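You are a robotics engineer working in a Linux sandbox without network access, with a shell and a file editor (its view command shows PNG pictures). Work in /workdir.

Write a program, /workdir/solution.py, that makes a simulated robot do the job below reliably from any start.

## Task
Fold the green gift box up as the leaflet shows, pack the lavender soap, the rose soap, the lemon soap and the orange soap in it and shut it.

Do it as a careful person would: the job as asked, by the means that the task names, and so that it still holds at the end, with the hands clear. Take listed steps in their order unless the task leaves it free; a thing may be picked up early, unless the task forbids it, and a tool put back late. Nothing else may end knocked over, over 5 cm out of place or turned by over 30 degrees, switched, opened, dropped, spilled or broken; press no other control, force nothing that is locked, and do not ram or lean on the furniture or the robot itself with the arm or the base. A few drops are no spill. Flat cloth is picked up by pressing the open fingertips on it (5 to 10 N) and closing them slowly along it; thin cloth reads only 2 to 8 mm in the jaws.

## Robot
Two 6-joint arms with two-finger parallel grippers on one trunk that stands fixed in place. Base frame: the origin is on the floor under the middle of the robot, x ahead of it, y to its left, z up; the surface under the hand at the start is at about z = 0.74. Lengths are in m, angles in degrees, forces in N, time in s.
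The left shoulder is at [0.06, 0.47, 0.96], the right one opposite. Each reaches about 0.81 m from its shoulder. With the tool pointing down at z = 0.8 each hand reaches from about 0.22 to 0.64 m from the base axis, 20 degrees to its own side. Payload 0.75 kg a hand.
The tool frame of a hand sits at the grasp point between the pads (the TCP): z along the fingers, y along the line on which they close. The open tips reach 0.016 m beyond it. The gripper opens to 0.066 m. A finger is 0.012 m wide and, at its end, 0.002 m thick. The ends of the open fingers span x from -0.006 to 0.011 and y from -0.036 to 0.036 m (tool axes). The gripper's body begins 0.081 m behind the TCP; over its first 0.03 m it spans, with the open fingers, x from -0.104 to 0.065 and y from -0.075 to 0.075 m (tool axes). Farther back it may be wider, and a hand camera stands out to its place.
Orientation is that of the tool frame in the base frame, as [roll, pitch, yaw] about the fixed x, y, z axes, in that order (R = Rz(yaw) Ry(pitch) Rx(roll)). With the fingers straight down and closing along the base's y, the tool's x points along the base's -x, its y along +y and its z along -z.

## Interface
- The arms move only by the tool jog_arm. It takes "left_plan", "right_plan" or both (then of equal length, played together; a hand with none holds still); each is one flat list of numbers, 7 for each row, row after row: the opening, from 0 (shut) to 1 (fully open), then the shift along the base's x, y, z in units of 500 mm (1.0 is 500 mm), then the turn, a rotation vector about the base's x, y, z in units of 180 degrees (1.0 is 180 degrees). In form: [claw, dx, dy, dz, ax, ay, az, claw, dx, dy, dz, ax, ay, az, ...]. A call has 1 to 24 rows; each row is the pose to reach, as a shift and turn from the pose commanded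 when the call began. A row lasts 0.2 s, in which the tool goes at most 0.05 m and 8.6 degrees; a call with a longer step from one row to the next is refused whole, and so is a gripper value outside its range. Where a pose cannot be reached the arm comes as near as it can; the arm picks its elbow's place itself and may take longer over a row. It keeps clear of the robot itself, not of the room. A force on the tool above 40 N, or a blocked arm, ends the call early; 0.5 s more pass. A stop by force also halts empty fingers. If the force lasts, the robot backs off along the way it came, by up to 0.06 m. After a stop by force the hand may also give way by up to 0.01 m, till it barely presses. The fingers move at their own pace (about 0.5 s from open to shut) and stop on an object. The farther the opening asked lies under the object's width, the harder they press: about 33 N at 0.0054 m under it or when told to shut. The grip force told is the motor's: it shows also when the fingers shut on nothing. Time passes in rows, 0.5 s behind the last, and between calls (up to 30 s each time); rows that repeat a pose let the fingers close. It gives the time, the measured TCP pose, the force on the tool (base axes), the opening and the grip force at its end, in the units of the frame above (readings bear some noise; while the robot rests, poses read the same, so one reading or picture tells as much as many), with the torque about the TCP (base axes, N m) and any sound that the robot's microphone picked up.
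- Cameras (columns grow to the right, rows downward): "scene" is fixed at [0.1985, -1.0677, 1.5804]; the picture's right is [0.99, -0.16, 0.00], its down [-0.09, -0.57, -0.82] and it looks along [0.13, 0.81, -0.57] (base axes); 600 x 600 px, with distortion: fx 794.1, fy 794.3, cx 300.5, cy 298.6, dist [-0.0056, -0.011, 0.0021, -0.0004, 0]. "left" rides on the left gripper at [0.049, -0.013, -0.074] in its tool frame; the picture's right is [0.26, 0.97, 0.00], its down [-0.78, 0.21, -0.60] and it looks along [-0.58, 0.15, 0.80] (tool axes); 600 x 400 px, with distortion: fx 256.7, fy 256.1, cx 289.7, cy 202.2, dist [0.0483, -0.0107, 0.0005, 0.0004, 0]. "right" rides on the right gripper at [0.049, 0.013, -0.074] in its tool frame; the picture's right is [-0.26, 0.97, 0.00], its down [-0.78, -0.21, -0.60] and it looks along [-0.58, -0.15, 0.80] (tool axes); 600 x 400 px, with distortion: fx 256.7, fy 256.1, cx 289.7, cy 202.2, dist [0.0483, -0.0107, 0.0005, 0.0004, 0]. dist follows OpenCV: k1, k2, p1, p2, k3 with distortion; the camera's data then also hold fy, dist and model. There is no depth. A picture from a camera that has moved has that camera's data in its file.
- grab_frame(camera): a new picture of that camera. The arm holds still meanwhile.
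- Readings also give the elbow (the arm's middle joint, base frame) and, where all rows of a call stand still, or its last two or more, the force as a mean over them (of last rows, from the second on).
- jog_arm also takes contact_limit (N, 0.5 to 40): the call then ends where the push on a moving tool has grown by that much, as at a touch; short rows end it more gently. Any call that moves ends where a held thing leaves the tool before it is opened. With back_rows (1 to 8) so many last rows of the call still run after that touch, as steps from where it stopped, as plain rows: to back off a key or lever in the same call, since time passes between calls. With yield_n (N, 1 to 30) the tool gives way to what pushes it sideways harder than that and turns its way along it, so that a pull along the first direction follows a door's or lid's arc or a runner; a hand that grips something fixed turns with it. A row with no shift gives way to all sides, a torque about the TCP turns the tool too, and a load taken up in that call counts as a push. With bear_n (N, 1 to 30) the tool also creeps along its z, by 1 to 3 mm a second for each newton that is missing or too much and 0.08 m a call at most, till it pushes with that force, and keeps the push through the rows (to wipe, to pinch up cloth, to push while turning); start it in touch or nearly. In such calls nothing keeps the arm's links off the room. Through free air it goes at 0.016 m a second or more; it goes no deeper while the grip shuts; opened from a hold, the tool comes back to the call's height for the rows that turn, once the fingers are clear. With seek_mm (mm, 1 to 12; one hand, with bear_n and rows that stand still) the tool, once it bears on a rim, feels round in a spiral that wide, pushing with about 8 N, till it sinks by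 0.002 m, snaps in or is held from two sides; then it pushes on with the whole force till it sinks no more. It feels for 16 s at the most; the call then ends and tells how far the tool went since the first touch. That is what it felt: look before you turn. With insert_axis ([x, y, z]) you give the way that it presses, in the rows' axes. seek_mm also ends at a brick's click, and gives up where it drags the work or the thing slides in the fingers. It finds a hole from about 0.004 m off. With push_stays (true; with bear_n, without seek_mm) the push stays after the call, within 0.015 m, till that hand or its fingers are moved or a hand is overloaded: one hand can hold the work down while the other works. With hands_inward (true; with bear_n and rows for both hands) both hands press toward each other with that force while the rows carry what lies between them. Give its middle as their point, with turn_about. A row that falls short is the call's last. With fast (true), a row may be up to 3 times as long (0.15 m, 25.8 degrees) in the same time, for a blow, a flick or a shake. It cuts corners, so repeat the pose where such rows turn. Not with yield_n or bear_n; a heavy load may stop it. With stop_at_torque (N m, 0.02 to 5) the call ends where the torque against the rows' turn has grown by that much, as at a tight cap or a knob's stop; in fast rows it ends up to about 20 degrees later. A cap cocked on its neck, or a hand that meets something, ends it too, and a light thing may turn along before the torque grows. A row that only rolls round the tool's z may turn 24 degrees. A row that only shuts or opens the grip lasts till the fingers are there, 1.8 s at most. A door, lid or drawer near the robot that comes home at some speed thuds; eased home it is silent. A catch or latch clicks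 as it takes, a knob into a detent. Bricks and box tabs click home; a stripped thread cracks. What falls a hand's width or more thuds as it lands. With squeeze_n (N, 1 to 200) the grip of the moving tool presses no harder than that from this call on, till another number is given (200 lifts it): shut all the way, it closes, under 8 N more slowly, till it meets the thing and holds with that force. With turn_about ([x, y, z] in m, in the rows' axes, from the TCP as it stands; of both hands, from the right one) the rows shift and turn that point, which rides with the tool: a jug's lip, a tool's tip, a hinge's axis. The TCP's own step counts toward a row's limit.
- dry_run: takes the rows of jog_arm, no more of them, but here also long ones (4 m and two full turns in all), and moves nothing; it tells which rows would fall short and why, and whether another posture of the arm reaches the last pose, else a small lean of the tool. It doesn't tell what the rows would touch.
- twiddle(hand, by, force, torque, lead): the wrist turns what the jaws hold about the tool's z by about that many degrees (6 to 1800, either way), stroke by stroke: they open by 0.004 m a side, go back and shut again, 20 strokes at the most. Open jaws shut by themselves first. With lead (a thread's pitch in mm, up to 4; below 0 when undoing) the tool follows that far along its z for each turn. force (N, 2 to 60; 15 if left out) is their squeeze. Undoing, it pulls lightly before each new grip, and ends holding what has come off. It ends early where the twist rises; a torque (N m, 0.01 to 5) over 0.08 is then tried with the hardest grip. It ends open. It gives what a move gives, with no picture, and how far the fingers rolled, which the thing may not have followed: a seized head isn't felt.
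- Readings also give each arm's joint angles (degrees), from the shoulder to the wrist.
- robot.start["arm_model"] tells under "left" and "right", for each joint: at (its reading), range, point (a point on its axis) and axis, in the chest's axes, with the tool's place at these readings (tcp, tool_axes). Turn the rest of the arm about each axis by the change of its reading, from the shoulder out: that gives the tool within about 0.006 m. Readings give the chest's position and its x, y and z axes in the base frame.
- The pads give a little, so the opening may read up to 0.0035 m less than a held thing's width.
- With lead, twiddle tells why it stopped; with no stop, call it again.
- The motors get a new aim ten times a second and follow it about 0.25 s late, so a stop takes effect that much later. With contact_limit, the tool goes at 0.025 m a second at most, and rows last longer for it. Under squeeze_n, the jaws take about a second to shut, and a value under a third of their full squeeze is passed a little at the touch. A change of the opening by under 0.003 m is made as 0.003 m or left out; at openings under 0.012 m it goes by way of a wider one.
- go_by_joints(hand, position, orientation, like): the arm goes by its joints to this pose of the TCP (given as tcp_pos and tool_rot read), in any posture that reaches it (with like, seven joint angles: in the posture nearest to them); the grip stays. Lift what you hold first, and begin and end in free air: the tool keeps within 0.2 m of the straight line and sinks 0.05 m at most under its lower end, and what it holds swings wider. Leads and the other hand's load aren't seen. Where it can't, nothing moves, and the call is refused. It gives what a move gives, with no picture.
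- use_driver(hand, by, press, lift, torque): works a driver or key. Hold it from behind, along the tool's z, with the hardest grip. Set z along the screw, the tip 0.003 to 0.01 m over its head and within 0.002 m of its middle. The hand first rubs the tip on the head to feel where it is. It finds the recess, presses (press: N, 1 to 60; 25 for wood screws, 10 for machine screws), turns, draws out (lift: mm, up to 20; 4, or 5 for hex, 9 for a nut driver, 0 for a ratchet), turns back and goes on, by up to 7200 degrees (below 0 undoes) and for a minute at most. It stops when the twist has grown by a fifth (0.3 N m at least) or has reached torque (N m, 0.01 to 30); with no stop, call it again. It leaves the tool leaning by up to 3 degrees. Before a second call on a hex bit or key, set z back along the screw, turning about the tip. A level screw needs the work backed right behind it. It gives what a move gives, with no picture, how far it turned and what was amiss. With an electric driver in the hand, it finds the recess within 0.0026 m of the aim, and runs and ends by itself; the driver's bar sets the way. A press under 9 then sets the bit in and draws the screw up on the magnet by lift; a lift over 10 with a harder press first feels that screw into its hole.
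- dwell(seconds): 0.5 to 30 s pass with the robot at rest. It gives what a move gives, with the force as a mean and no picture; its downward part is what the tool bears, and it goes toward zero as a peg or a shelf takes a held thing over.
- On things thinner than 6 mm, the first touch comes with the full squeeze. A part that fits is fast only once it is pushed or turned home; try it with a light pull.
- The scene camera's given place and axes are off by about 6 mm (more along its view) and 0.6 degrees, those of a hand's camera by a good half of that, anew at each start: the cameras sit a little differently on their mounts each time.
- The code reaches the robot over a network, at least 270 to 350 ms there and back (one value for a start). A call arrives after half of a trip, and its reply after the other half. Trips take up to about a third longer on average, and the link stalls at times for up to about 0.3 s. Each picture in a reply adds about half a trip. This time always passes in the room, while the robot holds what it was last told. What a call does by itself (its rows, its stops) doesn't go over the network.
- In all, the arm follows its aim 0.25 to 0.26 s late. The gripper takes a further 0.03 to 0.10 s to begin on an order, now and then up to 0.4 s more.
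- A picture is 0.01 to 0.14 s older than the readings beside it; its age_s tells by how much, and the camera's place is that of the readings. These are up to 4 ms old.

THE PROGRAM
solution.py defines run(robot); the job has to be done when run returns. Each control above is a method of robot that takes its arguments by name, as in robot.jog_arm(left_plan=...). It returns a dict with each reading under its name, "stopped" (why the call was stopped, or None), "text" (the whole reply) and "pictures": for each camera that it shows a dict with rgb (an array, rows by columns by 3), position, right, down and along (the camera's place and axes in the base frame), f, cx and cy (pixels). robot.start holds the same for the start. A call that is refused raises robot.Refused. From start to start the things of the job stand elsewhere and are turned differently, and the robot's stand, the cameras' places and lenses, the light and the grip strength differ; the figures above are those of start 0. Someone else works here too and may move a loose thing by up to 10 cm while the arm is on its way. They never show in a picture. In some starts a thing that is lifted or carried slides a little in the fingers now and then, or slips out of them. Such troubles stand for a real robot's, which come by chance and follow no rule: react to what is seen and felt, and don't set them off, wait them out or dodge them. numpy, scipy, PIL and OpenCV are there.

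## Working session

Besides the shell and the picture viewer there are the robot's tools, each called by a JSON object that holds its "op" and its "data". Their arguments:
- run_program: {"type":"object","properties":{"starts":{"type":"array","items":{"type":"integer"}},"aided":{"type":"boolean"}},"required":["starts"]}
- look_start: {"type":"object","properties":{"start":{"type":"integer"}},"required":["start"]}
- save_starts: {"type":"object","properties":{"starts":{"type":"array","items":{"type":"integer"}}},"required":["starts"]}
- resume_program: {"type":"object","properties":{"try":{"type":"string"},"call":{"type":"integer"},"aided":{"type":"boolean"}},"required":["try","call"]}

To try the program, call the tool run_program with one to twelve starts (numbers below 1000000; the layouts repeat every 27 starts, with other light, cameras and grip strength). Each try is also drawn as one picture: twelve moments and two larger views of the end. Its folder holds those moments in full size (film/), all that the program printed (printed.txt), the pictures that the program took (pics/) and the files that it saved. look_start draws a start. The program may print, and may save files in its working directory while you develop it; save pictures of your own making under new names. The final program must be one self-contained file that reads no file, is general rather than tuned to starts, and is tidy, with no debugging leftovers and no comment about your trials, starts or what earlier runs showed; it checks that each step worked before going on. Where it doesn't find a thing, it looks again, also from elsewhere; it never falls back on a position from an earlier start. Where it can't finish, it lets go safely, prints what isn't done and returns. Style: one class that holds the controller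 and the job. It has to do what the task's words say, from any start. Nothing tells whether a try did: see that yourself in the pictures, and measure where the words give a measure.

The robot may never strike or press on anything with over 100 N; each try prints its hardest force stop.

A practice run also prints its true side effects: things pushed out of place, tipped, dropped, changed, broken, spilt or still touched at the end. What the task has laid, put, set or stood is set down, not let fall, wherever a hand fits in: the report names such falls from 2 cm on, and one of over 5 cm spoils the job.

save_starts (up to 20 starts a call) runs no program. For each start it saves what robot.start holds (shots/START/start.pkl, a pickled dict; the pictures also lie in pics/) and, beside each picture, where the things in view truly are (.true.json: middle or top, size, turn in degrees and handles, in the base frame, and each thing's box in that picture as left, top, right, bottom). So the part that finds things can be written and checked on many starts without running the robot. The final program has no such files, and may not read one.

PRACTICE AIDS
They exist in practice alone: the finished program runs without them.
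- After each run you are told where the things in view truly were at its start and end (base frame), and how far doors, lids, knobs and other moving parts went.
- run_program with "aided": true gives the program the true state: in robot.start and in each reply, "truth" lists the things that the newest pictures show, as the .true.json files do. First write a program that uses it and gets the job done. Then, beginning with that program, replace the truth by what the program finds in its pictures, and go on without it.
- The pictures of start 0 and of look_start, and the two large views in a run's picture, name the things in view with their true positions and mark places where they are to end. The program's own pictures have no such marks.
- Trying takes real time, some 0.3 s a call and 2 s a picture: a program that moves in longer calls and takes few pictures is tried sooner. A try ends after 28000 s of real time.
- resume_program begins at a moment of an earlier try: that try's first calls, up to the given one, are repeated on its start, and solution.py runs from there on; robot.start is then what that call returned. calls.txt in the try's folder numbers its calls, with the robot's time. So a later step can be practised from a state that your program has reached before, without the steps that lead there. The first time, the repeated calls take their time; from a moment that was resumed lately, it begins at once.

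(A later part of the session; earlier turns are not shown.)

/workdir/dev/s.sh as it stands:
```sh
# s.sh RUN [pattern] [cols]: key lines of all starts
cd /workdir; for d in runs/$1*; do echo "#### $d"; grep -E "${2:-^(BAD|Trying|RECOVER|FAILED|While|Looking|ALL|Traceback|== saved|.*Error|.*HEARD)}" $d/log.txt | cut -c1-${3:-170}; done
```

```bash
cd /workdir; sh dev/s.sh 058 '^(BAD|Trying|RECOVER|FAILED|While|Looking|ALL|Traceback|.*Error|.*HEARD|== [0-9])' 150 | grep -v -E "^== [0-5] "; for n in 5 19; do sed -n '/^== 7 /,/^== saved 8/p' runs/058_start$n/log.txt | cut -c1-170; done
```

```text
#### runs/058_start13
== 6 fold the front wall up
Trying to fold the front wall up: stopped in row 2 (right hand): the force on the tool passed its limit at 45 N (the readings are from after the stop)
RECOVER t 537.6 971:raise_front|268:go|262:move|312:play
== 7 fold the inner wall down
      HEARD jog_arm {'heard': 'click, click'}
== 8 fold the back wall up
== 9 fold the lid's right wing
Trying to fold the lid's right wing: stopped in row 22 (left hand): the force on the tool passed its limit at 40 N (the readings are from after the st
RECOVER t 824.4 1139:fold_wing|268:go|262:move|312:play
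Trying to fold the lid's right wing: the right lid wing is not between the fingers
RECOVER t 864.9 1138:fold_wing|1125:pinch
Trying to fold the lid's right wing: the right lid wing is not between the fingers
RECOVER t 905.8 1138:fold_wing|1125:pinch
FAILED fold the lid's right wing
#### runs/058_start19
Trying to fold the left side up: a row fell short
RECOVER t 425.4 910:fold_side|695:draw|268:go|262:move
== 6 fold the front wall up
== 7 fold the inner wall down
      HEARD jog_arm {'heard': 'click, click'}
== 8 fold the back wall up
== 9 fold the lid's right wing
== 10 fold the lid's left wing
== 11 fold the lid's flap
== 12 pack the lavender soap
== 13 pack the rose soap
BAD 44 r 360,-30,8 err -27,116,-11 mis .52 bw=22/26 l=0/-6 lf=42/44 lbe=85/82 llw=88/87 rbe=85/84 rlw=88/88 
Trying to pack the rose soap: the box is not as it was
RECOVER t 1047.3 827:pack|527:look
BAD 45 lr 348,-50,19 err -36,90,0 mis .53 bw=31/26 l=0/-6 lf=47/44 lbe=85/82 llw=88/87 rbe=85/83 rlw=99/88 tilt 16
BAD 47 lr 380,-138,20 err -4,3,1 mis .10 bw=4/26 l=0/-6 lf=41/44 lbe=77/82 llw=87/87 rbe=76/83 rlw=91/88 tilt 16
BAD 48 lr 380,-138,20 err -4,3,1 mis .10 bw=4/26 l=0/-6 lf=41/44 lbe=77/82 llw=87/87 rbe=76/83 rlw=91/88 tilt 16
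BAD 49 lr 380,-127,21 err -5,14,2 mis .10 bw=7/21 l=0/-6 lf=39/44 lbe=85/82 llw=94/87 rbe=79/83 rlw=90/88 tilt 16
BAD 51 r 380,-127,22 err -46,109,-3 mis .52 bw=6/25 l=0/-6 lf=39/44 lbe=84/90 llw=94/87 rbe=79/83 rlw=88/88 
Trying to pack the rose soap: the box is not as it was
RECOVER t 1104.6 827:pack|527:look
BAD 52 lr 380,-142,24 err -38,82,-1 mis .47 bw=6/24 l=0/-6 lf=39/44 lbe=84/90 llw=87/87 rbe=79/83 rlw=89/88 tilt 19
BAD 53 lr 383,-148,24 err -35,76,0 mis .45 bw=6/24 l=0/-6 lf=39/44 lbe=84/90 llw=86/87 rbe=79/83 rlw=88/88 tilt 19
BAD 54 lr 380,-153,28 err -38,72,4 mis .37 bw=3/24 l=0/-7 lf=39/33 lbe=83/90 llw=103/87 rbe=79/83 rlw=83/88 tilt 19
BAD 55 lr 372,-137,28 err -46,88,5 mis .43 bw=2/24 l=0/-7 lf=39/33 lbe=85/90 llw=95/87 rbe=79/83 rlw=87/88 tilt 19
BAD 56 lr 385,-148,29 err -34,81,5 mis .44 bw=4/24 l=0/-7 lf=39/33 lbe=84/90 llw=97/87 rbe=79/83 rlw=88/88 tilt 19
BAD 57 lr 321,-73,62 err -99,155,38 mis .53 bw=6/24 l=0/-7 lf=39/33 lbe=84/90 llw=94/87 rbe=79/83 rlw=88/88 tilt 19
Looking again: the box is not to be seen
FAILED pack the rose soap
#### runs/058_start24
Trying to lay the soaps aside: the lavender soap is not between the fingers
RECOVER t 97.6 815:clear_room|789:pick_up
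== 6 fold the front wall up
== 7 fold the inner wall down
      HEARD jog_arm {'heard': 'click, click'}
== 8 fold the back wall up
== 9 fold the lid's right wing
== 10 fold the lid's left wing
BAD 40 l 304,50,-33 err 3,1,0 mis .48 bw=47/37 l=0/-8 lbe=87/87 llw=0/-31 rbe=88/88 rlw=89/94 
Trying to fold the lid's left wing: the box is not as it was
RECOVER t 892.6 1138:fold_wing|1120:pinch|527:look
Trying to fold the lid's left wing: stopped in row 4 (left hand): the force on the tool passed its limit at 40 N (the readings are from after the stop
RECOVER t 918.0 1135:fold_wing|1074:secure|690:hold|678:press
Trying to fold the lid's left wing: the left lid wing is not between the fingers
RECOVER t 974.9 1138:fold_wing|1125:pinch
FAILED fold the lid's left wing
#### runs/058_start26
Trying to fold the right side up: stopped in row 10 (right hand): the force on the tool passed its limit at 50 N (the readings are from after the stop
RECOVER t 171.7 887:fold_side|721:bring|704:slide|262:move
BAD 6 lr 287,34,-24 err -33,-2,-19 mis .27/.28/.21/.22 rs=44/0 
== 6 fold the front wall up
== 7 fold the inner wall down
Trying to fold the inner wall down: a row fell short
RECOVER t 714.5 1024:tuck_front|268:go|262:move|312:play
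      HEARD jog_arm {'heard': 'thud'}
BAD 34 lr 367,-25,11 err 8,103,-1 mis .71/.64/.65/.55/.52 fw=25/52 wt=9/42 iw=7/68 ls=84/82 lfe=82/90 lbe=88/87 rs=88/83 rfe=90/88 rbe=88/87 
Trying to fold the inner wall down: the inner wall is not down
RECOVER t 799.4 1020:tuck_front
Trying to fold the inner wall down: stopped in row 2 (right hand): the held thing left the tool; the commanded pose is now the measured one
RECOVER t 838.1 1012:tuck_front|268:go|262:move|312:play
FAILED fold the inner wall down
#### runs/058_start5
== 6 fold the front wall up
== 7 fold the inner wall down
      HEARD jog_arm {'heard': 'click, click'}
== 8 fold the back wall up
== 9 fold the lid's right wing
== 10 fold the lid's left wing
== 11 fold the lid's flap
== 12 pack the lavender soap
== 13 pack the rose soap
BAD 45 r 361,-35,8 err -24,112,-13 mis .52 bw=2/17 l=0/-20 lf=41/45 lbe=85/77 llw=90/89 rbe=85/84 rlw=86/87 
Trying to pack the rose soap: the box is not as it was
RECOVER t 1028.2 827:pack|527:look
BAD 46 lr 338,-39,21 err -47,113,-1 mis .65 bw=2/17 l=0/-20 lf=41/45 lbe=85/77 llw=89/89 rbe=84/84 rlw=86/86 
BAD 49 r 382,-152,22 err -43,109,-4 mis .49 bw=2/17 l=0/-14 lf=34/45 lbe=75/88 llw=88/89 rbe=83/84 rlw=88/86 
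Trying to pack the rose soap: the box is not as it was
RECOVER t 1079.3 827:pack|527:look
BAD 50 lr 373,-155,26 err -51,104,0 mis .48 bw=2/14 l=0/-17 lf=34/21 lbe=75/88 llw=85/89 rbe=83/84 rlw=90/86 tilt 2
BAD 51 lr 321,-125,71 err -102,133,45 mis .64 bw=2/14 l=0/-17 lf=34/21 lbe=75/88 llw=88/89 rbe=83/84 rlw=88/86 tilt 2
BAD 52 lr 337,-145,69 err -87,113,43 mis .37 bw=2/14 l=0/-17 lf=34/21 lbe=78/88 llw=88/89 rbe=83/84 rlw=88/86 tilt 2
BAD 53 lr 327,-146,65 err -97,113,39 mis .39 bw=2/14 l=0/-17 lf=34/21 lbe=75/88 llw=88/89 rbe=83/84 rlw=88/86 tilt 2
BAD 54 lr 301,-146,70 err -123,113,44 mis .56 bw=2/14 l=0/-17 lf=34/21 lbe=75/88 llw=88/89 rbe=83/84 rlw=88/86 tilt 2
BAD 55 lr 286,-121,70 err -138,139,44 mis .57 bw=2/14 l=0/-17 lf=34/21 lbe=75/88 llw=88/89 rbe=83/84 rlw=88/86 tilt 2
Looking again: the box is not to be seen
FAILED pack the rose soap
#### runs/058_start7
== 6 fold the front wall up
== 7 fold the inner wall down
      HEARD jog_arm {'heard': 'click, click'}
== 8 fold the back wall up
== 9 fold the lid's right wing
Trying to fold the lid's right wing: stopped in row 14 (left hand): the force on the tool passed its limit at 40 N (the readings are from after the st
RECOVER t 710.4 1139:fold_wing|268:go|262:move|312:play
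FAILED fold the lid's right wing
== 7 fold the inner wall down
LOOK 24 r 403,-6,6 err -4,2,0 mis .06 fw=51/51 wt=31/24 iw=7/15 ls=83/82 lfe=82/83 lbe=88/88 rs=84/82 rfe=86/88 rbe=89/90 
LOOK 25 l 403,-5,6 err -4,4,0 mis .01 fw=50/51 wt=31/24 iw=7/15 ls=83/82 lfe=82/83 lbe=88/88 rs=83/82 rfe=86/88 rbe=91/90 
   closed L -2,29,32 lag 2,2,-3 d 4,-4,0 ls=92 lbe=85 fw=51 lfe=89 wt=24 rs=92 rbe=85 iw=15 rfe=89 
   rolled R -39,33 lag 4,2,7 d 4,-4,0 fw=90 wt=69 iw=53 
   (43.4,1.3) R -39,28 lag 3,2,6 d 4,-4,0 iw=57 
   (36.2,1.4) R -32,19 lag 2,-1,1 d 4,-4,0 wt=74 rbe=87 iw=69 
   (28.1,1.9) R -26,14 lag 2,-1,0 d 4,-1,0 wt=84 iw=72 
   (22.3,1.4) R -21,13 lag 1,0,0 d 4,1,0 ls=90 lbe=88 wt=74 iw=93 
   (15.7,1.7) R -15,12 lag 0,0,-1 d 3,0,0 wt=70 iw=104 
   (8.8,10.3) R -9,15 lag 1,1,1 d 4,-3,1 lbe=85 iw=110 tilt 1
   (8.8,10.1) R -8,13 lag 0,1,3 d 4,-3,0  tilt 1
LOOK 26 l 402,-5,6 err -4,2,1 mis .05 fw=89/90 wt=68/70 iw=112/110 ls=90/89 lfe=82/90 lbe=88/85 rs=90/91 rfe=86/90 rbe=91/87 tilt 1
   8 L -63,-65,54 lag 3,4,-1 d 4,-3,-1  tilt 1
   12 L -63,-62,51 lag 2,6,-4 d 4,-3,-1  tilt 1
   16 L -63,-62,51 lag 3,6,-4 d 4,-3,-1  
   19 L -63,-62,51 lag 3,7,-5 d 5,-3,-1  
      HEARD jog_arm {'heard': 'click, click'}
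   opened R 42,-69,20 lag 0,-1,-2 d 5,-3,-1 wt=80 rs=90 iw=99 
   leftit L -63,-61,49 lag 3,8,-6 d 5,-3,-1  
LOOK 27 lr 402,-7,6 err -5,1,1 mis .02/.08/.07/.18/.18 fw=89/90 wt=90/80 iw=90/99 ls=89/89 lfe=85/90 lbe=85/85 rs=91/90 rfe=86/90 rbe=87/87 
== saved 8 t 647.2 real 746
== 7 fold the inner wall down
LOOK 28 r 406,-6,11 err -7,3,1 mis .06 fw=51/51 wt=30/31 iw=6/6 ls=83/83 lfe=83/84 lbe=90/90 rs=83/83 rfe=85/87 rbe=91/90 
LOOK 29 l 405,-5,11 err -8,5,1 mis .01 fw=52/51 wt=29/31 iw=5/6 ls=81/83 lfe=82/84 lbe=90/90 rs=84/83 rfe=84/87 rbe=91/90 
   closed L -5,32,31 lag 2,4,-4 d 7,-6,-1 lbe=85 ls=92 rbe=84 rs=92 iw=6 fw=51 rfe=89 wt=31 lfe=89 
   rolled R -40,32 lag 3,2,6 d 7,-6,-1 iw=53 fw=90 wt=70 
   (43.9,0.4) R -41,28 lag 3,3,6 d 7,-6,-1 rbe=86 iw=56 
   (36.8,1.0) R -32,16 lag 1,0,-2 d 7,-6,-1 lbe=87 iw=68 wt=78 
   (29.4,1.7) R -27,13 lag 0,0,-1 d 7,-4,-1 ls=90 wt=88 
   (23.0,5.2) R -23,14 lag 1,2,1 d 7,-3,0 iw=82 wt=81 
   (15.2,3.5) R -17,16 lag 2,2,3 d 8,-2,0 iw=102 wt=71 
   (8.3,24.2) R -12,16 lag 1,4,1 d 8,-2,0 iw=109 
   (8.7,10.6) R -11,16 lag 0,3,5 d 7,-3,0  tilt 1
LOOK 30 l 404,-6,12 err -10,2,1 mis .15 fw=90/90 wt=68/71 iw=112/109 ls=81/89 lfe=82/90 lbe=90/88 rs=88/91 rfe=84/90 rbe=91/87 tilt 1
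   8 L -65,-64,54 lag 4,4,-2 d 9,-4,-1  tilt 1
   12 L -66,-63,53 lag 4,5,-2 d 10,-4,-1  
   16 L -66,-63,53 lag 4,5,-2 d 10,-4,-1  
   19 L -65,-61,53 lag 4,7,-3 d 10,-5,-2 iw=104 wt=76 
      HEARD jog_arm {'heard': 'click, click'}
   opened R 34,-69,17 lag -3,-3,-5 d 9,-5,-2 rs=90 iw=96 wt=83 
   leftit L -67,-51,32 lag 3,16,-24 d 9,-5,-2  
LOOK 31 lr 406,-5,11 err -7,4,1 mis .02/.11/.02/.19/.16 fw=89/89 wt=90/83 iw=90/96 ls=89/89 lfe=85/90 lbe=87/88 rs=91/90 rfe=86/90 rbe=88/87 
== saved 8 t 748.8 real 904
```

```bash
cd /workdir && ls runs/053_start7; tail -30 runs/053_start7/log.txt | cut -c1-220; grep -h -E "wt=" runs/04[5-9]_start7/log.txt | cut -c1-200 | tail -40
```

```text
calls.txt
film
film.png
log.txt
pics
printed.txt
solution.py
st_904.0.pkl
== shut
   (60, 2, 112, 55) L 156,139 lag 1,-1,-1 H 3,-78,21 dbox 0,-3,0 bw=61 rbe=88 l=2 
   (80, 4, 100) L 98,148 lag 1,-1,0 H 3,-78,21 dbox 0,-3,0 bw=81 l=4 
   (88, 4, 42) L 81,91 lag 2,0,-1 H 4,-78,21 dbox 0,-3,-1 bw=89 lbe=90 rbe=90 
   (90, 20, 42) L 67,89 lag 3,2,-1 H 3,-78,21 dbox 0,-3,-1 bw=91 l=20 
   (90, 40, 42) L 54,84 lag 3,2,0 H 3,-78,21 dbox 0,-3,-1 rbe=90 l=38 
   (90, 52, 42) L 47,78 lag 3,2,0 H 4,-77,21 dbox 0,-3,-1 l=51 
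   (90, 62, 42) L 43,73 lag 3,2,1 H 4,-77,20 dbox 0,-3,-1 l=60 
   (62, 45) R -71,114 lag 0,0,2 H 3,66,53 dbox 0,-6,-1  
   (69, 50) R -78,93 lag 1,0,2 H 1,66,52 dbox 0,-6,-1 l=67 lf=55 
   (70, 80) R -71,82 lag 2,-1,1 H 2,64,52 dbox 0,-4,0 bw=85 l=76 lf=65 
   (70, 112) R -61,78 lag 3,-3,1 H 1,64,52 dbox 1,-4,0 lf=91 
   (76, 110) R -63,62 lag 2,-3,0 H 1,64,51 dbox 1,-4,0 l=81 lf=92 
   (80, 105) R -64,54 lag 2,0,2 H 1,63,52 dbox 1,-3,0 bw=86 l=83 rlw=90 
   80 R -1,-68,72 lag 0,0,0 H 1,64,51 dbox 1,-4,0  
   85 R 1,-64,69 lag 2,-1,1 H 1,64,51 dbox 1,-4,0 l=88 llw=90 lf=90 
   90 R 0,-63,58 lag 1,0,0 H 1,64,51 dbox 1,-4,0 l=93 lf=87 
   pressed R 0,-64,52 lag 1,-1,-6 H 1,64,51 dbox 1,-4,0 bw=88 l=95 lf=84 
   off R -89,-205,150 lag 1,-2,0 H -25,271,151 dbox 1,-4,0  
   later R -89,-206,151 lag 1,-3,1 H -28,272,152 dbox 1,-4,0  
== saved 12 t 904.0
   ('over', 13.8, 27.3) R -13,13 lag 3,-2,4 H -2,25,30 dbox 6,0,0 wt=69 iw=111 lbe=89 rbe=95 
   (8, 8.8, 11.1) R -12,13 lag -1,4,2 H -1,27,30 dbox 3,-2,-1 wt=75 iw=106 
   (12, 9.0, 9.8) R -12,4 lag -3,4,-4 H 0,27,30 dbox 3,-2,-1 wt=77 iw=103 
   (14, 9.0, 9.7) R -12,4 lag -2,4,-1 H 0,26,31 dbox 3,-2,-1 wt=78 iw=102 
   (13.8, 27.3) R -13,13 lag 3,-2,4 H -2,25,30 dbox 6,0,0 wt=69 iw=111 lbe=89 rbe=95 
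   (8.8, 9.8) R -12,3 lag -1,3,-1 H -1,27,30 dbox 3,-2,-1 wt=80 iw=100 
   pressed R 0,-42,48 lag 3,0,0 dbox 3,-4,0 wt=95 iw=85 
   preload L 229,3 lag 3,-2,3 H -5,-9,3 dbox 1,-5,0 wt=94 
   down L 242,0 lag -2,2,1 H -5,-8,3 dbox 1,-5,-1 wt=94 
   down L 241,0 lag -2,2,1 H -4,-8,4 F -4,5,22 23,27 dbox 1,-5,-1 wt=94 
   ('grip', 0.0084) L -6,-69,16 lag -1,1,-4 dbox 5,-3,0 wt=94 iw=87 lbe=88 
```

```bash
cd /workdir && for n in 5 7 13 24; do echo "#### $n"; sed -n '/^== 8 /,$p' runs/058_start$n/log.txt | cut -c1-190 | head -42; done
```

```text
#### 5
== 8 fold the back wall up
LOOK 28 l 393,103,6 err -6,1,0 mis .01 lbe=84/85 rbe=87/87 
   ('grip',8.6) L -4,-72,33 lag 1,-1,11 d 5,-2,0  
   held L -3,8,154 lag -6,-2,6 d 1,92,2 lbe=89 bw=85 rbe=89 iw=101 tilt 85
LOOK 29 lr 394,104,5 err -7,1,0 mis .02/.02/.02 bw=36/37 lbe=87/88 rbe=88/89 
== saved 9 t 711.0 real 819
== 9 fold the lid's right wing
LOOK 30 r 393,104,5 err -8,2,1 mis .02 bw=36/37 lbe=87/88 rbe=90/89 
   ('grip',8.3) R -8,-71,16 lag -1,-2,-7 d 8,-3,-1 bw=37 wt=78 
LOOK 31 l 327,39,14 err -6,-1,3 mis .07 bw=36/37 lbe=89/88 rbe=90/89 
   ('grip',2.0) L 88,205,108 lag -6,-2,9 d 5,-2,-3  
   ('rolled',5.0) L 66,191,135 lag 12,16,5 d 0,-7,0 l=-18 lf=-6 rlw=144 tilt 3
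LOOK 32 l 326,39,14 err -4,6,1 mis .05/.07/.11 bw=47/37 l=0/-6 lbe=88/88 rbe=91/89 rlw=88/87 tilt 1
== saved 10 t 774.2 real 919
== 10 fold the lid's left wing
LOOK 33 l 304,52,-33 err -6,1,1 mis .08 bw=31/38 l=0/-6 lbe=87/88 llw=0/-14 rbe=88/89 rlw=88/87 
   ('grip',2.2) L -125,202,97 lag -6,-5,10 d 6,0,-1 l=-10 lf=-1 rlw=87 
   ('rolled',3.8) L -59,182,125 lag -4,3,2 d 2,1,2 bw=48 llw=140 l=-12 lf=-38 tilt 1
LOOK 34 l 301,51,-31 err -6,0,0 mis .03/.03/.13 bw=31/38 l=0/-10 lf=0/-21 lbe=87/88 llw=84/84 rbe=88/89 rlw=86/87 
LOOK 35 l 304,47,-33 err -5,-3,0 mis .03 bw=24/38 l=0/-10 lf=0/-21 lbe=87/88 llw=85/84 rbe=88/89 rlw=86/87 
   ('grip',2.3) L -90,202,99 lag -9,-2,4 d 1,5,1 bw=36 llw=84 l=-10 lf=-21 
   ('rolled',4.7) L -71,192,110 lag -3,5,1 d 5,4,-2 bw=60 llw=148 l=-38 lf=-37 tilt 3
LOOK 36 l 304,45,-32 err -5,-4,0 mis .03/.03/.13 bw=22/38 l=0/-22 lf=0/-21 lbe=87/88 llw=88/89 rbe=88/89 rlw=84/87 
== saved 11 t 885.3 real 1096
== 11 fold the lid's flap
LOOK 37 l 360,-35,8 err -5,2,0 mis .07 bw=17/38 l=0/-22 lf=0/-21 lbe=87/88 llw=88/89 rbe=88/89 rlw=86/87 
   ('grip',2.0) L -11,283,66 lag -7,6,6 d 5,-3,0 bw=38 llw=89 l=-28 lf=9 
   rolled L -11,264,44 lag -4,9,-1 d 2,6,-1 l=-11 lf=91 
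LOOK 38 l 360,-34,8 err -2,-1,1 mis .05/.07 bw=9/22 l=0/-11 lf=38/45 lbe=87/88 llw=88/89 rbe=88/89 rlw=83/87 
LOOK 39 r 361,-31,8 err -3,0,0 mis .02 bw=9/23 l=0/-11 lf=38/45 lbe=87/88 llw=88/89 rbe=87/89 rlw=83/87 
   ('grip',8.3) R -4,-74,17 lag -1,-2,-5 d 3,0,0 bw=23 iw=103 lf=45 
LOOK 40 l 361,-36,8 err -3,1,1 mis .05 bw=8/23 l=0/-20 lf=40/45 lbe=87/87 llw=88/89 rbe=88/88 rlw=84/87 
   ('grip',2.2) L -13,288,40 lag -7,11,0 d 3,-1,-1 l=-15 lf=48 
   rolled L -13,280,33 lag -6,15,15 F 37,11 d 2,1,-1 lf=74 
LOOK 41 l 361,-36,8 err -2,0,1 mis .06/.08 bw=2/15 l=0/-14 lf=38/45 lbe=87/87 llw=88/89 rbe=89/88 rlw=83/87 
== saved 12 t 953.1 real 1189
== 12 pack the lavender soap
   soap lav 380,-350,0(1,0,0)
   ('soap',39.2) R -27,-316,3 lag -1,-2,-3 d 4,0,-1 bw=16 l=-20 lf=45 
LOOK 42 r 361,-35,8 err -4,0,0 mis .03 bw=2/16 l=0/-20 lf=38/45 lbe=87/87 llw=88/89 rbe=89/88 rlw=83/87 
   soap lav 391,1,8(-3,2,1)
== saved 13 t 977.6 real 1209
#### 7
== 8 fold the back wall up
LOOK 28 l 394,99,9 err -2,5,0 mis .01 lbe=87/89 rbe=90/90 
   ('grip',8.6) L 0,-68,33 lag 0,-3,11 d 1,-7,0  
   held L 0,18,154 lag -7,-3,6 d -3,81,1 bw=84 tilt 84
LOOK 29 lr 394,99,9 err -2,5,1 mis .02/.02/.02 bw=36/37 lbe=88/88 rbe=88/89 
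== saved 9 t 679.8 real 819
== 9 fold the lid's right wing
LOOK 30 r 393,98,9 err -4,5,1 mis .02 bw=36/37 lbe=88/88 rbe=91/89 
   ('grip',8.4) R -3,-67,18 lag -1,0,-5 d 3,-6,-1 iw=100 bw=37 
LOOK 31 l 325,40,15 err -4,4,4 mis .09 bw=35/37 lbe=90/88 rbe=91/89 
   ('grip',2.0) L 84,211,106 lag -7,-4,10 d 4,-6,-4 rlw=-3 
Trying to fold the lid's right wing: stopped in row 14 (left hand): the force on the tool passed its limit at 40 N (the readings are from after the stop); the commanded pose is now the measu
RECOVER t 710.4 1139:fold_wing|268:go|262:move|312:play
LOOK 32 lr 356,75,21 err -4,4,0 mis .02/.02/.05 bw=40/45 l=0/-6 lbe=89/88 llw=0/-33 rbe=87/89 rlw=69/70 
LOOK 33 r 358,76,22 err -2,4,1 mis .02 bw=40/45 l=0/-6 lbe=89/88 llw=0/-33 rbe=89/89 rlw=69/70 
   ('grip',8.4) R 1,-68,24 lag 1,1,1 d 0,-3,-1 llw=-33 wt=79 l=-6 bw=45 rlw=70 
LOOK 34 l 328,42,13 err 0,4,3 mis .06 bw=37/45 l=0/-6 lbe=88/88 llw=0/-33 rbe=92/89 rlw=64/70 tilt 1
   ('grip',3.4) L 80,199,103 lag -5,8,-17 d -1,-3,-3  
   ('rolled',9.8) L 74,191,114 lag 9,21,-16 d -8,-2,1 l=-10 lf=-24 bw=49 rlw=129 tilt 1
LOOK 35 l 327,41,13 err 1,0,1 mis .04/.04/.12 bw=37/49 l=0/-5 lf=0/5 lbe=88/88 llw=0/-33 rbe=95/89 rlw=79/78 tilt 1
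LOOK 36 l 324,42,14 err -3,-3,3 mis .10 bw=35/49 l=0/-7 lf=0/5 lbe=90/88 llw=0/-33 rbe=96/89 rlw=64/78 tilt 1
   ('grip',2.4) L 85,197,107 lag 2,8,-10 d 2,3,-3 l=-3 lf=5 rlw=56 tilt 1
   ('rolled',3.6) L 66,188,121 lag 7,16,-7 d -4,-1,0 l=-15 lf=-26 bw=54 rlw=142 tilt 4
LOOK 37 l 323,41,14 err 0,-2,2 mis .04/.04/.11 bw=38/54 l=0/-5 lbe=89/88 llw=0/-33 rbe=91/89 rlw=82/85 
FAILED fold the lid's right wing
#### 13
== 8 fold the back wall up
LOOK 31 l 396,95,12 err 9,-12,-1 mis .01 lbe=81/82 rbe=88/88 
   ('grip',8.4) L 6,-87,31 lag 2,-1,9 d -6,14,1  tilt 1
   held L 9,-2,154 lag -6,2,6 d -7,106,4 bw=85 lbe=89 iw=101 tilt 85
LOOK 32 lr 397,96,11 err 8,-12,-1 mis .02/.02/.02 bw=37/37 lbe=85/86 rbe=88/89 
== saved 9 t 797.5 real 979
== 9 fold the lid's right wing
LOOK 33 r 400,96,11 err 11,-12,-1 mis .02 bw=37/37 lbe=85/86 rbe=89/89 
   ('grip',8.4) R 6,-86,18 lag 0,-1,-4 d -8,13,1 bw=37 lbe=86 rs=90 wt=78 
LOOK 34 l 320,40,15 err -4,-11,7 mis .13 bw=35/37 lbe=86/86 rbe=90/89 tilt 1
   ('grip',2.8) L 75,200,107 lag -6,-3,11 d 5,10,-7  tilt 1
Trying to fold the lid's right wing: stopped in row 22 (left hand): the force on the tool passed its limit at 40 N (the readings are from after the stop); the commanded pose is now the measu
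RECOVER t 824.4 1139:fold_wing|268:go|262:move|312:play
LOOK 35 lr 341,50,10 err 7,-10,-1 mis .04/.02/.03 bw=39/39 lbe=86/86 rbe=89/89 rlw=43/41 
LOOK 36 r 344,51,10 err 10,-9,-1 mis .02 bw=38/39 lbe=86/86 rbe=89/89 rlw=43/41 
   ('grip',8.4) R 8,-84,21 lag 1,-1,-2 d -8,10,1 bw=39 rlw=41 iw=104 
LOOK 37 l 323,40,15 err 0,-8,6 mis .17 bw=33/39 lbe=91/86 rbe=90/89 rlw=42/41 tilt 1
   ('grip',16.4) L 69,198,94 lag -8,4,-15 d 1,11,-7 l=5 
Trying to fold the lid's right wing: the right lid wing is not between the fingers
RECOVER t 864.9 1138:fold_wing|1125:pinch
LOOK 38 lr 330,38,7 err 7,-9,-1 mis .05/.02/.03 bw=35/36 lbe=91/86 rbe=88/89 rlw=43/41 
LOOK 39 r 334,39,6 err 10,-9,-1 mis .02 bw=35/36 lbe=91/86 rbe=88/89 rlw=43/41 
   ('grip',8.4) R 8,-82,23 lag 1,0,0 d -9,10,1 bw=36 l=-1 
LOOK 40 l 322,40,15 err -2,-7,7 mis .19 bw=31/36 lbe=95/86 rbe=90/89 rlw=42/41 
   ('grip',15.8) L 72,202,96 lag -4,2,-8 d 3,8,-7 l=3 
Trying to fold the lid's right wing: the right lid wing is not between the fingers
RECOVER t 905.8 1138:fold_wing|1125:pinch
LOOK 41 lr 330,38,7 err 6,-9,-1 mis .05/.02/.04 bw=34/35 lbe=95/86 rbe=88/89 rlw=42/41 
FAILED fold the lid's right wing
#### 24
== 8 fold the back wall up
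LOOK 33 l 399,92,12 err 5,1,0 mis .01 lbe=85/87 rbe=88/89 
   ('grip',8.7) L 4,-73,32 lag -2,-4,10 d -5,-3,0  tilt 1
   held L 5,10,153 lag -6,-3,5 d -6,88,2 bw=84 lbe=89 tilt 84
LOOK 34 lr 397,90,12 err 3,1,0 mis .02/.02/.02 bw=36/37 lbe=86/87 rbe=88/88 
== saved 9 t 763.6 real 935
== 9 fold the lid's right wing
LOOK 35 r 396,91,12 err 2,2,0 mis .02 bw=36/37 lbe=86/87 rbe=90/88 
   ('grip',8.5) R 1,-73,16 lag -1,-1,-7 d -2,-1,0 bw=37 lbe=87 iw=99 
LOOK 36 l 324,39,15 err -1,-1,5 mis .10 bw=37/37 lbe=88/87 rbe=91/88 
   ('grip',2.6) L 84,204,110 lag -6,-5,10 d 2,-1,-5 rlw=-4 
   ('rolled',8.3) L 80,192,144 lag 20,16,14 d -5,-9,0 l=-30 rlw=132 lf=-3 tilt 7
LOOK 37 l 325,41,14 err 4,9,0 mis .06/.06/.12 bw=48/37 l=0/-14 lbe=86/87 rbe=89/88 rlw=81/80 
LOOK 38 l 326,40,14 err 3,8,2 mis .07 bw=48/37 l=0/-13 lbe=87/87 rbe=92/88 rlw=68/80 
   ('grip',2.1) L 96,170,139 lag 0,4,0 d -6,-7,-1 l=-9 rlw=69 
   ('rolled',4.2) L 59,161,146 lag 2,9,1 d -6,-10,-2 l=-4 llw=-39 rlw=156 lf=-6 tilt 1
LOOK 39 l 326,39,13 err 3,9,1 mis .05/.09/.12 bw=52/37 l=0/-8 lbe=87/87 llw=0/-39 rbe=92/88 rlw=89/94 tilt 1
== saved 10 t 879.5 real 1126
== 10 fold the lid's left wing
BAD 40 l 304,50,-33 err 3,1,0 mis .48 bw=47/37 l=0/-8 lbe=87/87 llw=0/-31 rbe=88/88 rlw=89/94 
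Trying to fold the lid's left wing: the box is not as it was
RECOVER t 892.6 1138:fold_wing|1120:pinch|527:look
LOOK 41 lr 303,50,-33 err 3,1,0 mis .11/.04/.05 bw=30/37 l=0/-12 lbe=86/87 llw=30/-31 rbe=88/88 rlw=93/94 
Trying to fold the lid's left wing: stopped in row 4 (left hand): the force on the tool passed its limit at 40 N (the readings are from after the stop); the commanded pose is now the measure
RECOVER t 918.0 1135:fold_wing|1074:secure|690:hold|678:press
LOOK 42 lr 310,40,-32 err 3,1,0 mis .10/.04/.04 bw=28/36 l=0/-12 lbe=86/87 llw=26/-31 rbe=87/88 rlw=92/94 
LOOK 43 r 350,7,-32 err 39,-22,0 mis .12 bw=28/36 l=0/-12 lbe=86/87 llw=26/-31 rbe=80/88 rlw=92/94 
   ('grip',8.6) R 43,-73,25 lag -1,1,2 d -44,1,0 l=-12 llw=-31 wt=80 rlw=94 lf=0 
LOOK 44 l 298,57,-33 err 8,-10,2 mis .17 bw=25/36 l=0/-12 lbe=78/87 llw=27/-31 rbe=85/88 rlw=92/94 
   ('grip',0.0) L -98,192,114 lag 4,-13,30 d -12,3,-2  
Trying to fold the lid's left wing: the left lid wing is not between the fingers
RECOVER t 974.9 1138:fold_wing|1125:pinch
LOOK 45 lr 297,63,-35 err 2,1,0 mis .11/.03/.04 bw=26/36 l=0/-13 lbe=85/87 llw=31/-31 rbe=86/88 rlw=92/94 
FAILED fold the lid's left wing
```

```bash
cd /workdir && sed -n '/^== 13 /,$p' runs/058_start5/log.txt | cut -c1-190 | head -8; awk '$0 ~ / s /' runs/058_start5/calls.txt | awk '{t=$2+0; if (t>960 && t<1030) print}' | cut -c1-200 | head -50; ls runs/058_start5/pics | tail -40 | tr '\n' ' '
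```

```text
== 13 pack the rose soap
   soap ros 302,-350,1(2,-1,1)
   ('soap',39.2) R -105,-306,3 lag 0,-2,-3 d 4,-1,0 rbe=84 
LOOK 43 r 361,-35,8 err -4,0,0 mis .04 bw=2/16 l=0/-20 lf=38/45 lbe=87/87 llw=88/89 rbe=89/84 rlw=83/87 
   soap ros unseen true 322,-9,752,-172,0
LOOK 44 lr 361,-35,8 err -4,-1,0 mis .03 bw=2/16 l=0/-20 lf=41/45 lbe=85/84 llw=90/89 rbe=85/84 rlw=86/87 
   soaps lav 392,4,8(-2,5,1) ros unseen true 322,-9,752,-172,0 lem 540,-355,0(2,-1,0) ora 465,-353,1(4,0,0)
   soaps lav 392,-3,8(-2,-2,1) ros 319,-11,9(-3,-2,1) lem 539,-351,0(1,3,0) ora 462,-350,1(1,3,0)
418 961.4 s jog_arm
419 962.8 s jog_arm
420 965.1 s jog_arm
421 965.4 s grab_frame
422 968.0 s jog_arm
423 970.3 s jog_arm
424 971.8 s jog_arm
425 973.8 s jog_arm
426 975.2 s jog_arm
427 975.6 s grab_frame
428 976.1 s grab_frame
429 977.6 s dwell
430 980.4 s jog_arm
431 980.7 s grab_frame
432 982.6 s jog_arm
433 984.1 s jog_arm
434 986.1 s jog_arm
435 987.6 s jog_arm
436 990.0 s jog_arm
437 990.4 s grab_frame
438 993.0 s jog_arm
439 995.2 s jog_arm
440 996.5 s jog_arm
441 998.5 s jog_arm
442 1000.1 s jog_arm
443 1000.4 s grab_frame
444 1005.1 s jog_arm
445 1005.4 s grab_frame
446 1005.9 s grab_frame
447 1007.0 s grab_frame
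448 1010.5 s jog_arm
449 1010.8 s grab_frame
450 1011.4 s grab_frame
451 1011.9 s grab_frame
452 1015.7 s jog_arm
453 1018.5 s jog_arm
454 1018.8 s grab_frame
455 1020.8 s jog_arm
456 1022.2 s jog_arm
457 1024.2 s jog_arm
458 1025.6 s jog_arm
459 1028.2 s jog_arm
460 1028.5 s grab_frame
461 1029.3 s grab_frame
500_right.json 500_right.png 506_right.json 506_right.png 507_scene.json 507_scene.png 521_left.json 521_left.png 522_right.json 522_right.png 524_left.json 524_left.png 525_right.json 525_right.png 526_scene.json 526_scene.png 528_left.json 528_left.png 529_right.json 529_right.png 530_scene.json 530_scene.png 533_right.json 533_right.png 539_right.json 539_right.png 540_scene.json 540_scene.png 554_left.json 554_left.png 555_right.json 555_right.png 557_left.json 557_left.png 558_right.json 558_right.png 560_left.json 560_left.png 561_right.json 561_right.png 
```

```bash
cd /workdir && for n in 5 7 13 19 24 26; do echo "#### $n: $(awk '/^== [0-9]/{if(s!="")printf "%s:%d ",s,c; s=$2;c=0} /preload/{c++} END{print ""}' runs/058_start$n/log.txt)"; done; sed -n '/^== 2 /,/^== saved 4/p' runs/058_start5/log.txt | cut -c1-150; sed -n '/^== 6 /,/^== saved 7/p' runs/058_start13/log.txt | cut -c1-150 | head -40
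```

```text
#### 5: 0:0 1:0 2:1 3:1 4:0 5:0 6:1 7:0 8:0 9:0 10:0 11:0 12:0 
#### 7: 0:0 1:0 2:2 3:1 4:0 5:0 6:1 7:0 8:0 
#### 13: 0:0 1:0 2:2 3:1 4:0 5:0 6:3 7:0 8:0 
#### 19: 0:0 1:0 2:3 3:2 4:0 5:0 6:1 7:0 8:0 9:0 10:0 11:0 12:0 
#### 24: 0:0 1:0 2:4 3:1 4:0 5:0 6:1 7:0 8:0 9:0 
#### 26: 0:0 1:0 2:4 3:1 4:0 5:0 6:1 
== 2 fold the right side up
   slid L -3,22,6 lag 5,5,2 d 22,-168,-10  
LOOK 4 lr 357,37,-12 err -4,0,0 mis .02  
   slid L -27,155,5 lag 5,2,1 d 8,-1,16  
LOOK 5 lr 362,37,5 err -4,0,0 mis .02  
LOOK 6 l 361,36,5 err -4,-1,0 mis .02  
   preload L 47,2 lag -1,2,2 d 4,0,0  
   4 L 41,6 lag -3,4,3 d -2,1,0 rs=6 
   8 L 41,4 lag -3,4,-3 d -2,1,0 rs=2 
   12 L 40,9 lag -4,5,-1 d -2,2,1 rs=9 
   16 L 40,10 lag -3,6,-5 d -3,2,1  
   19 L 39,15 lag -4,5,-3 d -3,2,1 rs=16 
   23 L 38,18 lag -3,5,-5 d -3,2,1 rs=18 
   27 L 37,18 lag -3,6,-8 d -3,2,1  
   31 L 36,23 lag -4,6,-7 d -3,2,1 rs=26 
LOOK 7 l 356,37,6 err -3,-1,0 mis .02 rs=10/10 
   under L 45,4 lag 7,0,4 d 3,1,0 rs=12 
   up L 6,33 lag 12,3,7 d 3,1,0 rs=80 
   arc L -19,22 lag 11,0,14 d 3,1,0 rs=137 rbe=-4 rfe=-4 
LOOK 8 l 354,37,7 err -5,-1,0 mis .05/.03/.03/.30 rs=83/82 
LOOK 9 lr 355,38,6 err -4,0,0 mis .02 rs=84/82 
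== saved 3 t 267.8 real 281
== 3 fold the left side up
LOOK 10 r 405,13,9 err -4,-2,0 mis .02 rs=84/82 
   preload R 42,3 lag 6,4,4 d 10,6,0 rs=82 rbe=-1 rfe=-1 
   4 R 41,10 lag 4,8,7 d 10,8,-1 ls=9 
   8 R 39,15 lag 5,7,8 d 10,8,-1 ls=16 
   12 R 38,19 lag 5,8,8 d 10,8,-1 ls=21 
   16 R 19,24 lag 23,-2,10 d 10,9,-1 ls=4 
LOOK 11 r 416,18,8 err -4,-4,0 mis .02 ls=5/4 rs=84/82 
   under R 45,1 lag -7,4,2 d 6,3,-1  
   up R 3,24 lag -8,5,-2 d 17,5,-1 ls=62 
   arc R -28,19 lag -1,5,7 d 18,5,-1 ls=136 
LOOK 12 r 429,23,7 err -5,-2,0 mis .02/.02/.02/.23 ls=82/82 rs=85/82 
LOOK 13 lr 385,9,5 err -5,0,0 mis .02 ls=83/82 rs=83/82 
== saved 4 t 348.5 real 377
== 6 fold the front wall up
LOOK 22 r 389,11,7 err 8,-10,-1 mis .02 ls=81/83 lfe=85/85 lbe=86/87 rs=86/84 rfe=86/87 rbe=91/90 
   preload R 67,2 lag 2,3,2 d -4,12,2 lbe=87 ls=83 
   9 R 65,13 lag 4,2,4 d -4,14,3 iw=3 wt=3 fw=3 
   17 R 62,20 lag 5,2,4 d -4,15,3 iw=8 wt=8 
   26 R 59,29 lag 4,3,4 d -4,15,3 iw=12 wt=12 
   34 R 57,34 lag 3,1,0 d -4,15,3 fw=6 
   43 R 53,38 lag 0,-1,-5 d -6,16,2 iw=14 wt=15 
   52 R 50,45 lag -1,-1,-7 d -6,16,2 wt=19 fw=8 
   (85,-1,49) R 94,3 lag 7,-9,4 d -6,16,2 iw=-2 wt=3 fw=-0 
   (72,0,50) R 92,3 lag 8,-20,3 F 33,38 d -5,16,2  
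Trying to fold the front wall up: stopped in row 2 (right hand): the force on the tool passed its limit at 45 N (the readings are from after the stop)
RECOVER t 537.6 971:raise_front|268:go|262:move|312:play
LOOK 23 lr 389,17,8 err 7,-10,-1 mis .17/.13/.02/.02 wt=2/6 ls=83/83 lfe=84/85 lbe=86/87 rs=85/84 rfe=87/87 rbe=90/90 
LOOK 24 r 390,16,8 err 7,-10,-1 mis .02 wt=2/6 ls=82/83 lfe=83/85 lbe=86/87 rs=85/84 rfe=87/87 rbe=90/90 
   preload R 66,2 lag 3,4,2 d -4,13,2 iw=2 wt=7 
   9 R 57,18 lag 7,9,11 d -3,16,3 iw=10 wt=16 
   17 R 54,26 lag 6,10,9 d -4,16,3 fw=6 
   26 R 51,28 lag 1,10,3 d -4,17,3 fw=11 
   34 R 47,32 lag -3,11,-2 d -4,16,3 fw=14 
LOOK 25 r 389,23,9 err 7,-9,-1 mis .02 wt=2/5 ls=82/83 lfe=83/85 lbe=86/87 rs=86/84 rfe=85/87 rbe=90/90 
   preload R 66,2 lag 4,4,2 d -3,13,2 iw=0 wt=5 fw=-0 
   9 R 59,16 lag 7,7,8 d -2,16,3 iw=9 wt=14 
   17 R 56,26 lag 7,8,10 d -2,16,3 wt=16 fw=4 
   26 R 53,30 lag 3,8,5 d -2,16,3 fw=8 
   34 R 49,31 lag -2,9,-3 d -3,16,3 fw=13 
   43 R 46,37 lag -5,9,-5 d -3,16,3 fw=17 
   52 R 42,42 lag -6,8,-9 d -3,16,3 fw=20 
   60 R 40,45 lag -10,6,-15 d -4,15,2 fw=23 
   (85,-1,49) R 95,4 lag 8,-11,4 d -3,15,3 iw=0 wt=5 fw=6 
   (72,0,50) R 79,3 lag 6,-7,3 d -3,15,3  
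   (58,0,50) R 62,3 lag 4,-4,3 d -3,15,3 fw=10 
   (42,2,50) R 45,3 lag 4,-4,1 d -3,15,2 iw=2 wt=8 fw=14 
   (37,13,48) R 37,12 lag 1,0,-2 d -3,15,2 wt=10 fw=19 
   (32,22,45) R 34,18 lag 0,-2,-4 d -3,16,2 fw=25 
   (25,30,40) R 30,25 lag 0,-5,-5 d -3,16,2 wt=7 fw=37 
   (13,37,30) R 18,33 lag 0,-5,-4 d -3,16,3 fw=56 
   (0,39,22) R 6,36 lag 2,-6,-3 d -3,16,2 fw=74 
   (-10,40,20) R -3,37 lag 2,-7,-3 d -3,16,2 rfe=90 fw=89 lfe=90 
   creased R -40,64 lag 1,-1,5 d -3,17,2 iw=14 wt=57 rfe=107 fw=92 lfe=103 
```

```bash
cd /workdir && for n in 24 26 19; do echo "### $n"; sed -n '/^== 2 /,/^== saved 3/p' runs/058_start$n/log.txt | sed -n '/preload/,$p' | cut -c1-110 | awk '{printf "%s |", $0} /LOOK/{print ""}' | sed 's/   / /g; s/  / /g'; done
```

```text
### 24
 preload L 46,1 lag -3,3,2 d -6,1,0 | 4 L 40,8 lag -5,4,5 d -11,1,1 rs=8 | 8 L 39,3 lag -5,5,-4 d -12,2,1 rs=2 | 12 L 37,10 lag -7,6,-1 d -13,2,2 rs=10 | 16 L 37,7 lag -6,7,-7 d -13,2,2 |LOOK 8 l 356,38,6 err 4,-1,0 mis .02 |
 preload L 47,1 lag -2,3,1 d -5,2,1 rs=1 | 4 L 40,5 lag -5,3,2 d -11,2,1 rs=6 | 8 L 38,3 lag -6,4,-4 d -12,2,1 rs=3 | 12 L 37,8 lag -8,5,-2 d -14,3,1 rs=10 |LOOK 9 l 348,38,7 err 5,-1,0 mis .02 |
 preload L 46,1 lag -2,3,2 d -5,2,0 rs=1 | 4 L 39,6 lag -6,3,3 d -12,2,1 rs=7 | 8 L 38,5 lag -6,4,-2 d -12,2,1 rs=5 | 12 L 38,9 lag -6,5,-1 d -13,3,1 rs=11 | 16 L 36,7 lag -7,6,-8 d -15,3,1 rs=8 |LOOK 10 l 338,37,8 err 5,-1,0 mis .02 |
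 preload L 47,1 lag -1,3,1 d -5,2,0 rs=1 | 4 L 39,5 lag -5,4,2 d -11,2,1 rs=6 | 8 L 40,7 lag -5,4,0 d -11,2,1 rs=8 | 12 L 39,4 lag -5,5,-7 d -13,2,1 rs=5 | 16 L 37,10 lag -7,6,-4 d -13,3,1 rs=12 | 19 L 38,11 lag -5,6,-7 d -13,3,1 | 23 L 37,12 lag -5,6,-10 d -13,3,1 rs=15 | 27 L 34,21 lag -8,6,-5 d -13,3,1 rs=25 |LOOK 11 l 332,37,9 err 7,-1,-1 mis .03 rs=6/8 |
 under L 43,4 lag 5,0,4 d -6,2,1 rs=11 | up L 6,32 lag 11,3,5 d -7,2,1 rs=78 | arc L -19,22 lag 11,0,13 d -7,2,1 rbe=-4 rfe=-4 rs=137 |LOOK 12 l 329,36,10 err 4,-2,0 mis .05/.04/.04/.32 rs=83/82 |
LOOK 13 lr 329,39,10 err 4,1,0 mis .02 rs=84/82 |
== saved 3 t 294.5 real 337 |### 26
 preload L 46,1 lag -2,2,2 d 3,-1,1 | 4 L 43,7 lag -2,2,3 d -1,-1,1 rs=6 | 8 L 42,4 lag -3,2,-3 d -1,-1,1 rs=3 | 12 L 40,12 lag -4,4,1 d -2,0,2 rs=12 | 16 L 37,7 lag -5,6,-8 d -6,0,2 rs=6 |LOOK 11 l 339,32,8 err -4,-1,0 mis .02 |
 preload L 48,1 lag -1,3,1 d 4,1,0 rs=0 | 4 L 41,6 lag -3,3,2 d -2,1,0 rs=5 | 8 L 42,8 lag -3,3,0 d -2,1,0 rs=8 | 12 L 38,3 lag -6,5,-7 d -6,1,1 rs=3 |LOOK 12 l 331,31,9 err -4,-1,0 mis .02 |
 preload L 47,2 lag -1,1,2 d 4,1,1 rs=0 | 4 L 41,7 lag -4,2,4 d -2,1,1 rs=8 | 8 L 40,10 lag -4,3,3 d -2,1,1 rs=11 | 12 L 37,4 lag -6,4,-7 d -6,2,2 rs=3 |LOOK 13 l 323,31,10 err -4,-1,0 mis .02 |
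 preload L 47,2 lag -1,2,2 d 4,0,0 rs=1 | 4 L 41,5 lag -4,4,2 d -2,1,1 rs=5 | 8 L 41,8 lag -4,4,1 d -2,1,1 rs=9 | 12 L 41,10 lag -3,4,-1 d -2,1,1 rs=11 | 16 L 40,13 lag -3,4,-2 d -2,1,1 rs=15 | 19 L 39,16 lag -3,4,-2 d -2,1,1 rs=19 | 23 L 38,19 lag -3,4,-3 d -2,1,1 rs=23 | 27 L 37,21 lag -3,4,-6 d -2,1,1 rs=25 | 31 L 34,28 lag -4,4,-3 d -2,1,1 rs=34 |LOOK 14 l 319,30,11 err -3,-2,0 mis .02 rs=10/13 |
 under L 44,4 lag 6,-1,4 d 4,1,0 rs=15 | up L 7,32 lag 12,3,5 d 4,1,0 rs=80 | arc L -17,21 lag 12,-2,14 d 4,1,0 rbe=-4 rfe=-4 rs=137 |LOOK 15 l 316,29,12 err -6,-2,0 mis .05/.04/.04/.35 rs=82/83 |
LOOK 16 lr 317,31,11 err -4,0,0 mis .02 rs=84/83 |
== saved 3 t 340.8 real 388 |### 19
 preload L 47,1 lag -1,2,2 d 7,-2,0 | 4 L 41,6 lag -4,4,3 d 1,-1,0 rs=5 | 8 L 41,4 lag -4,4,-3 d 1,-1,0 | 12 L 40,12 lag -5,4,1 d 0,-1,0 rs=13 | 16 L 35,5 lag -7,6,-9 d -5,-1,1 rs=4 |LOOK 7 l 348,35,7 err -8,1,1 mis .02 |
 preload L 46,1 lag -2,2,2 d 6,-1,0 rs=0 | 4 L 41,6 lag -4,4,3 d 0,-1,0 rs=6 | 8 L 41,7 lag -4,4,0 d 0,-1,0 | 12 L 39,6 lag -5,4,-4 d -1,-1,1 | 16 L 39,14 lag -5,5,-1 d -1,-1,1 rs=15 | 19 L 36,9 lag -6,7,-10 d -4,0,1 rs=10 |LOOK 8 l 336,33,9 err -6,0,0 mis .02 rs=0/3 |
 preload L 46,1 lag -2,2,1 d 6,-1,0 rs=3 | 4 L 41,8 lag -4,3,4 d 1,0,0 rs=10 | 8 L 40,8 lag -4,3,1 d 1,0,0 | 12 L 41,7 lag -3,3,-5 d 1,0,0 | 16 L 39,13 lag -4,4,-1 d 0,0,1 rs=17 | 19 L 38,14 lag -4,4,-5 d 0,0,1 | 23 L 36,19 lag -5,4,-3 d 0,0,1 rs=26 | 27 L 36,21 lag -3,4,-5 d 0,0,1 |LOOK 9 l 330,34,9 err -7,1,0 mis .02 rs=9/11 |
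 under L 44,5 lag 6,-1,6 d 6,-2,0 rs=15 | up L 6,32 lag 11,3,6 d 6,-2,0 rs=82 | arc L -18,22 lag 11,-1,13 d 6,-2,0 rbe=-4 rs=137 rfe=-4 |LOOK 10 l 328,33,10 err -8,0,1 mis .06/.04/.04/.33 rs=82/83 |
LOOK 11 lr 329,35,10 err -6,3,1 mis .02 rs=84/83 |
== saved 3 t 322.1 real 353 |
```

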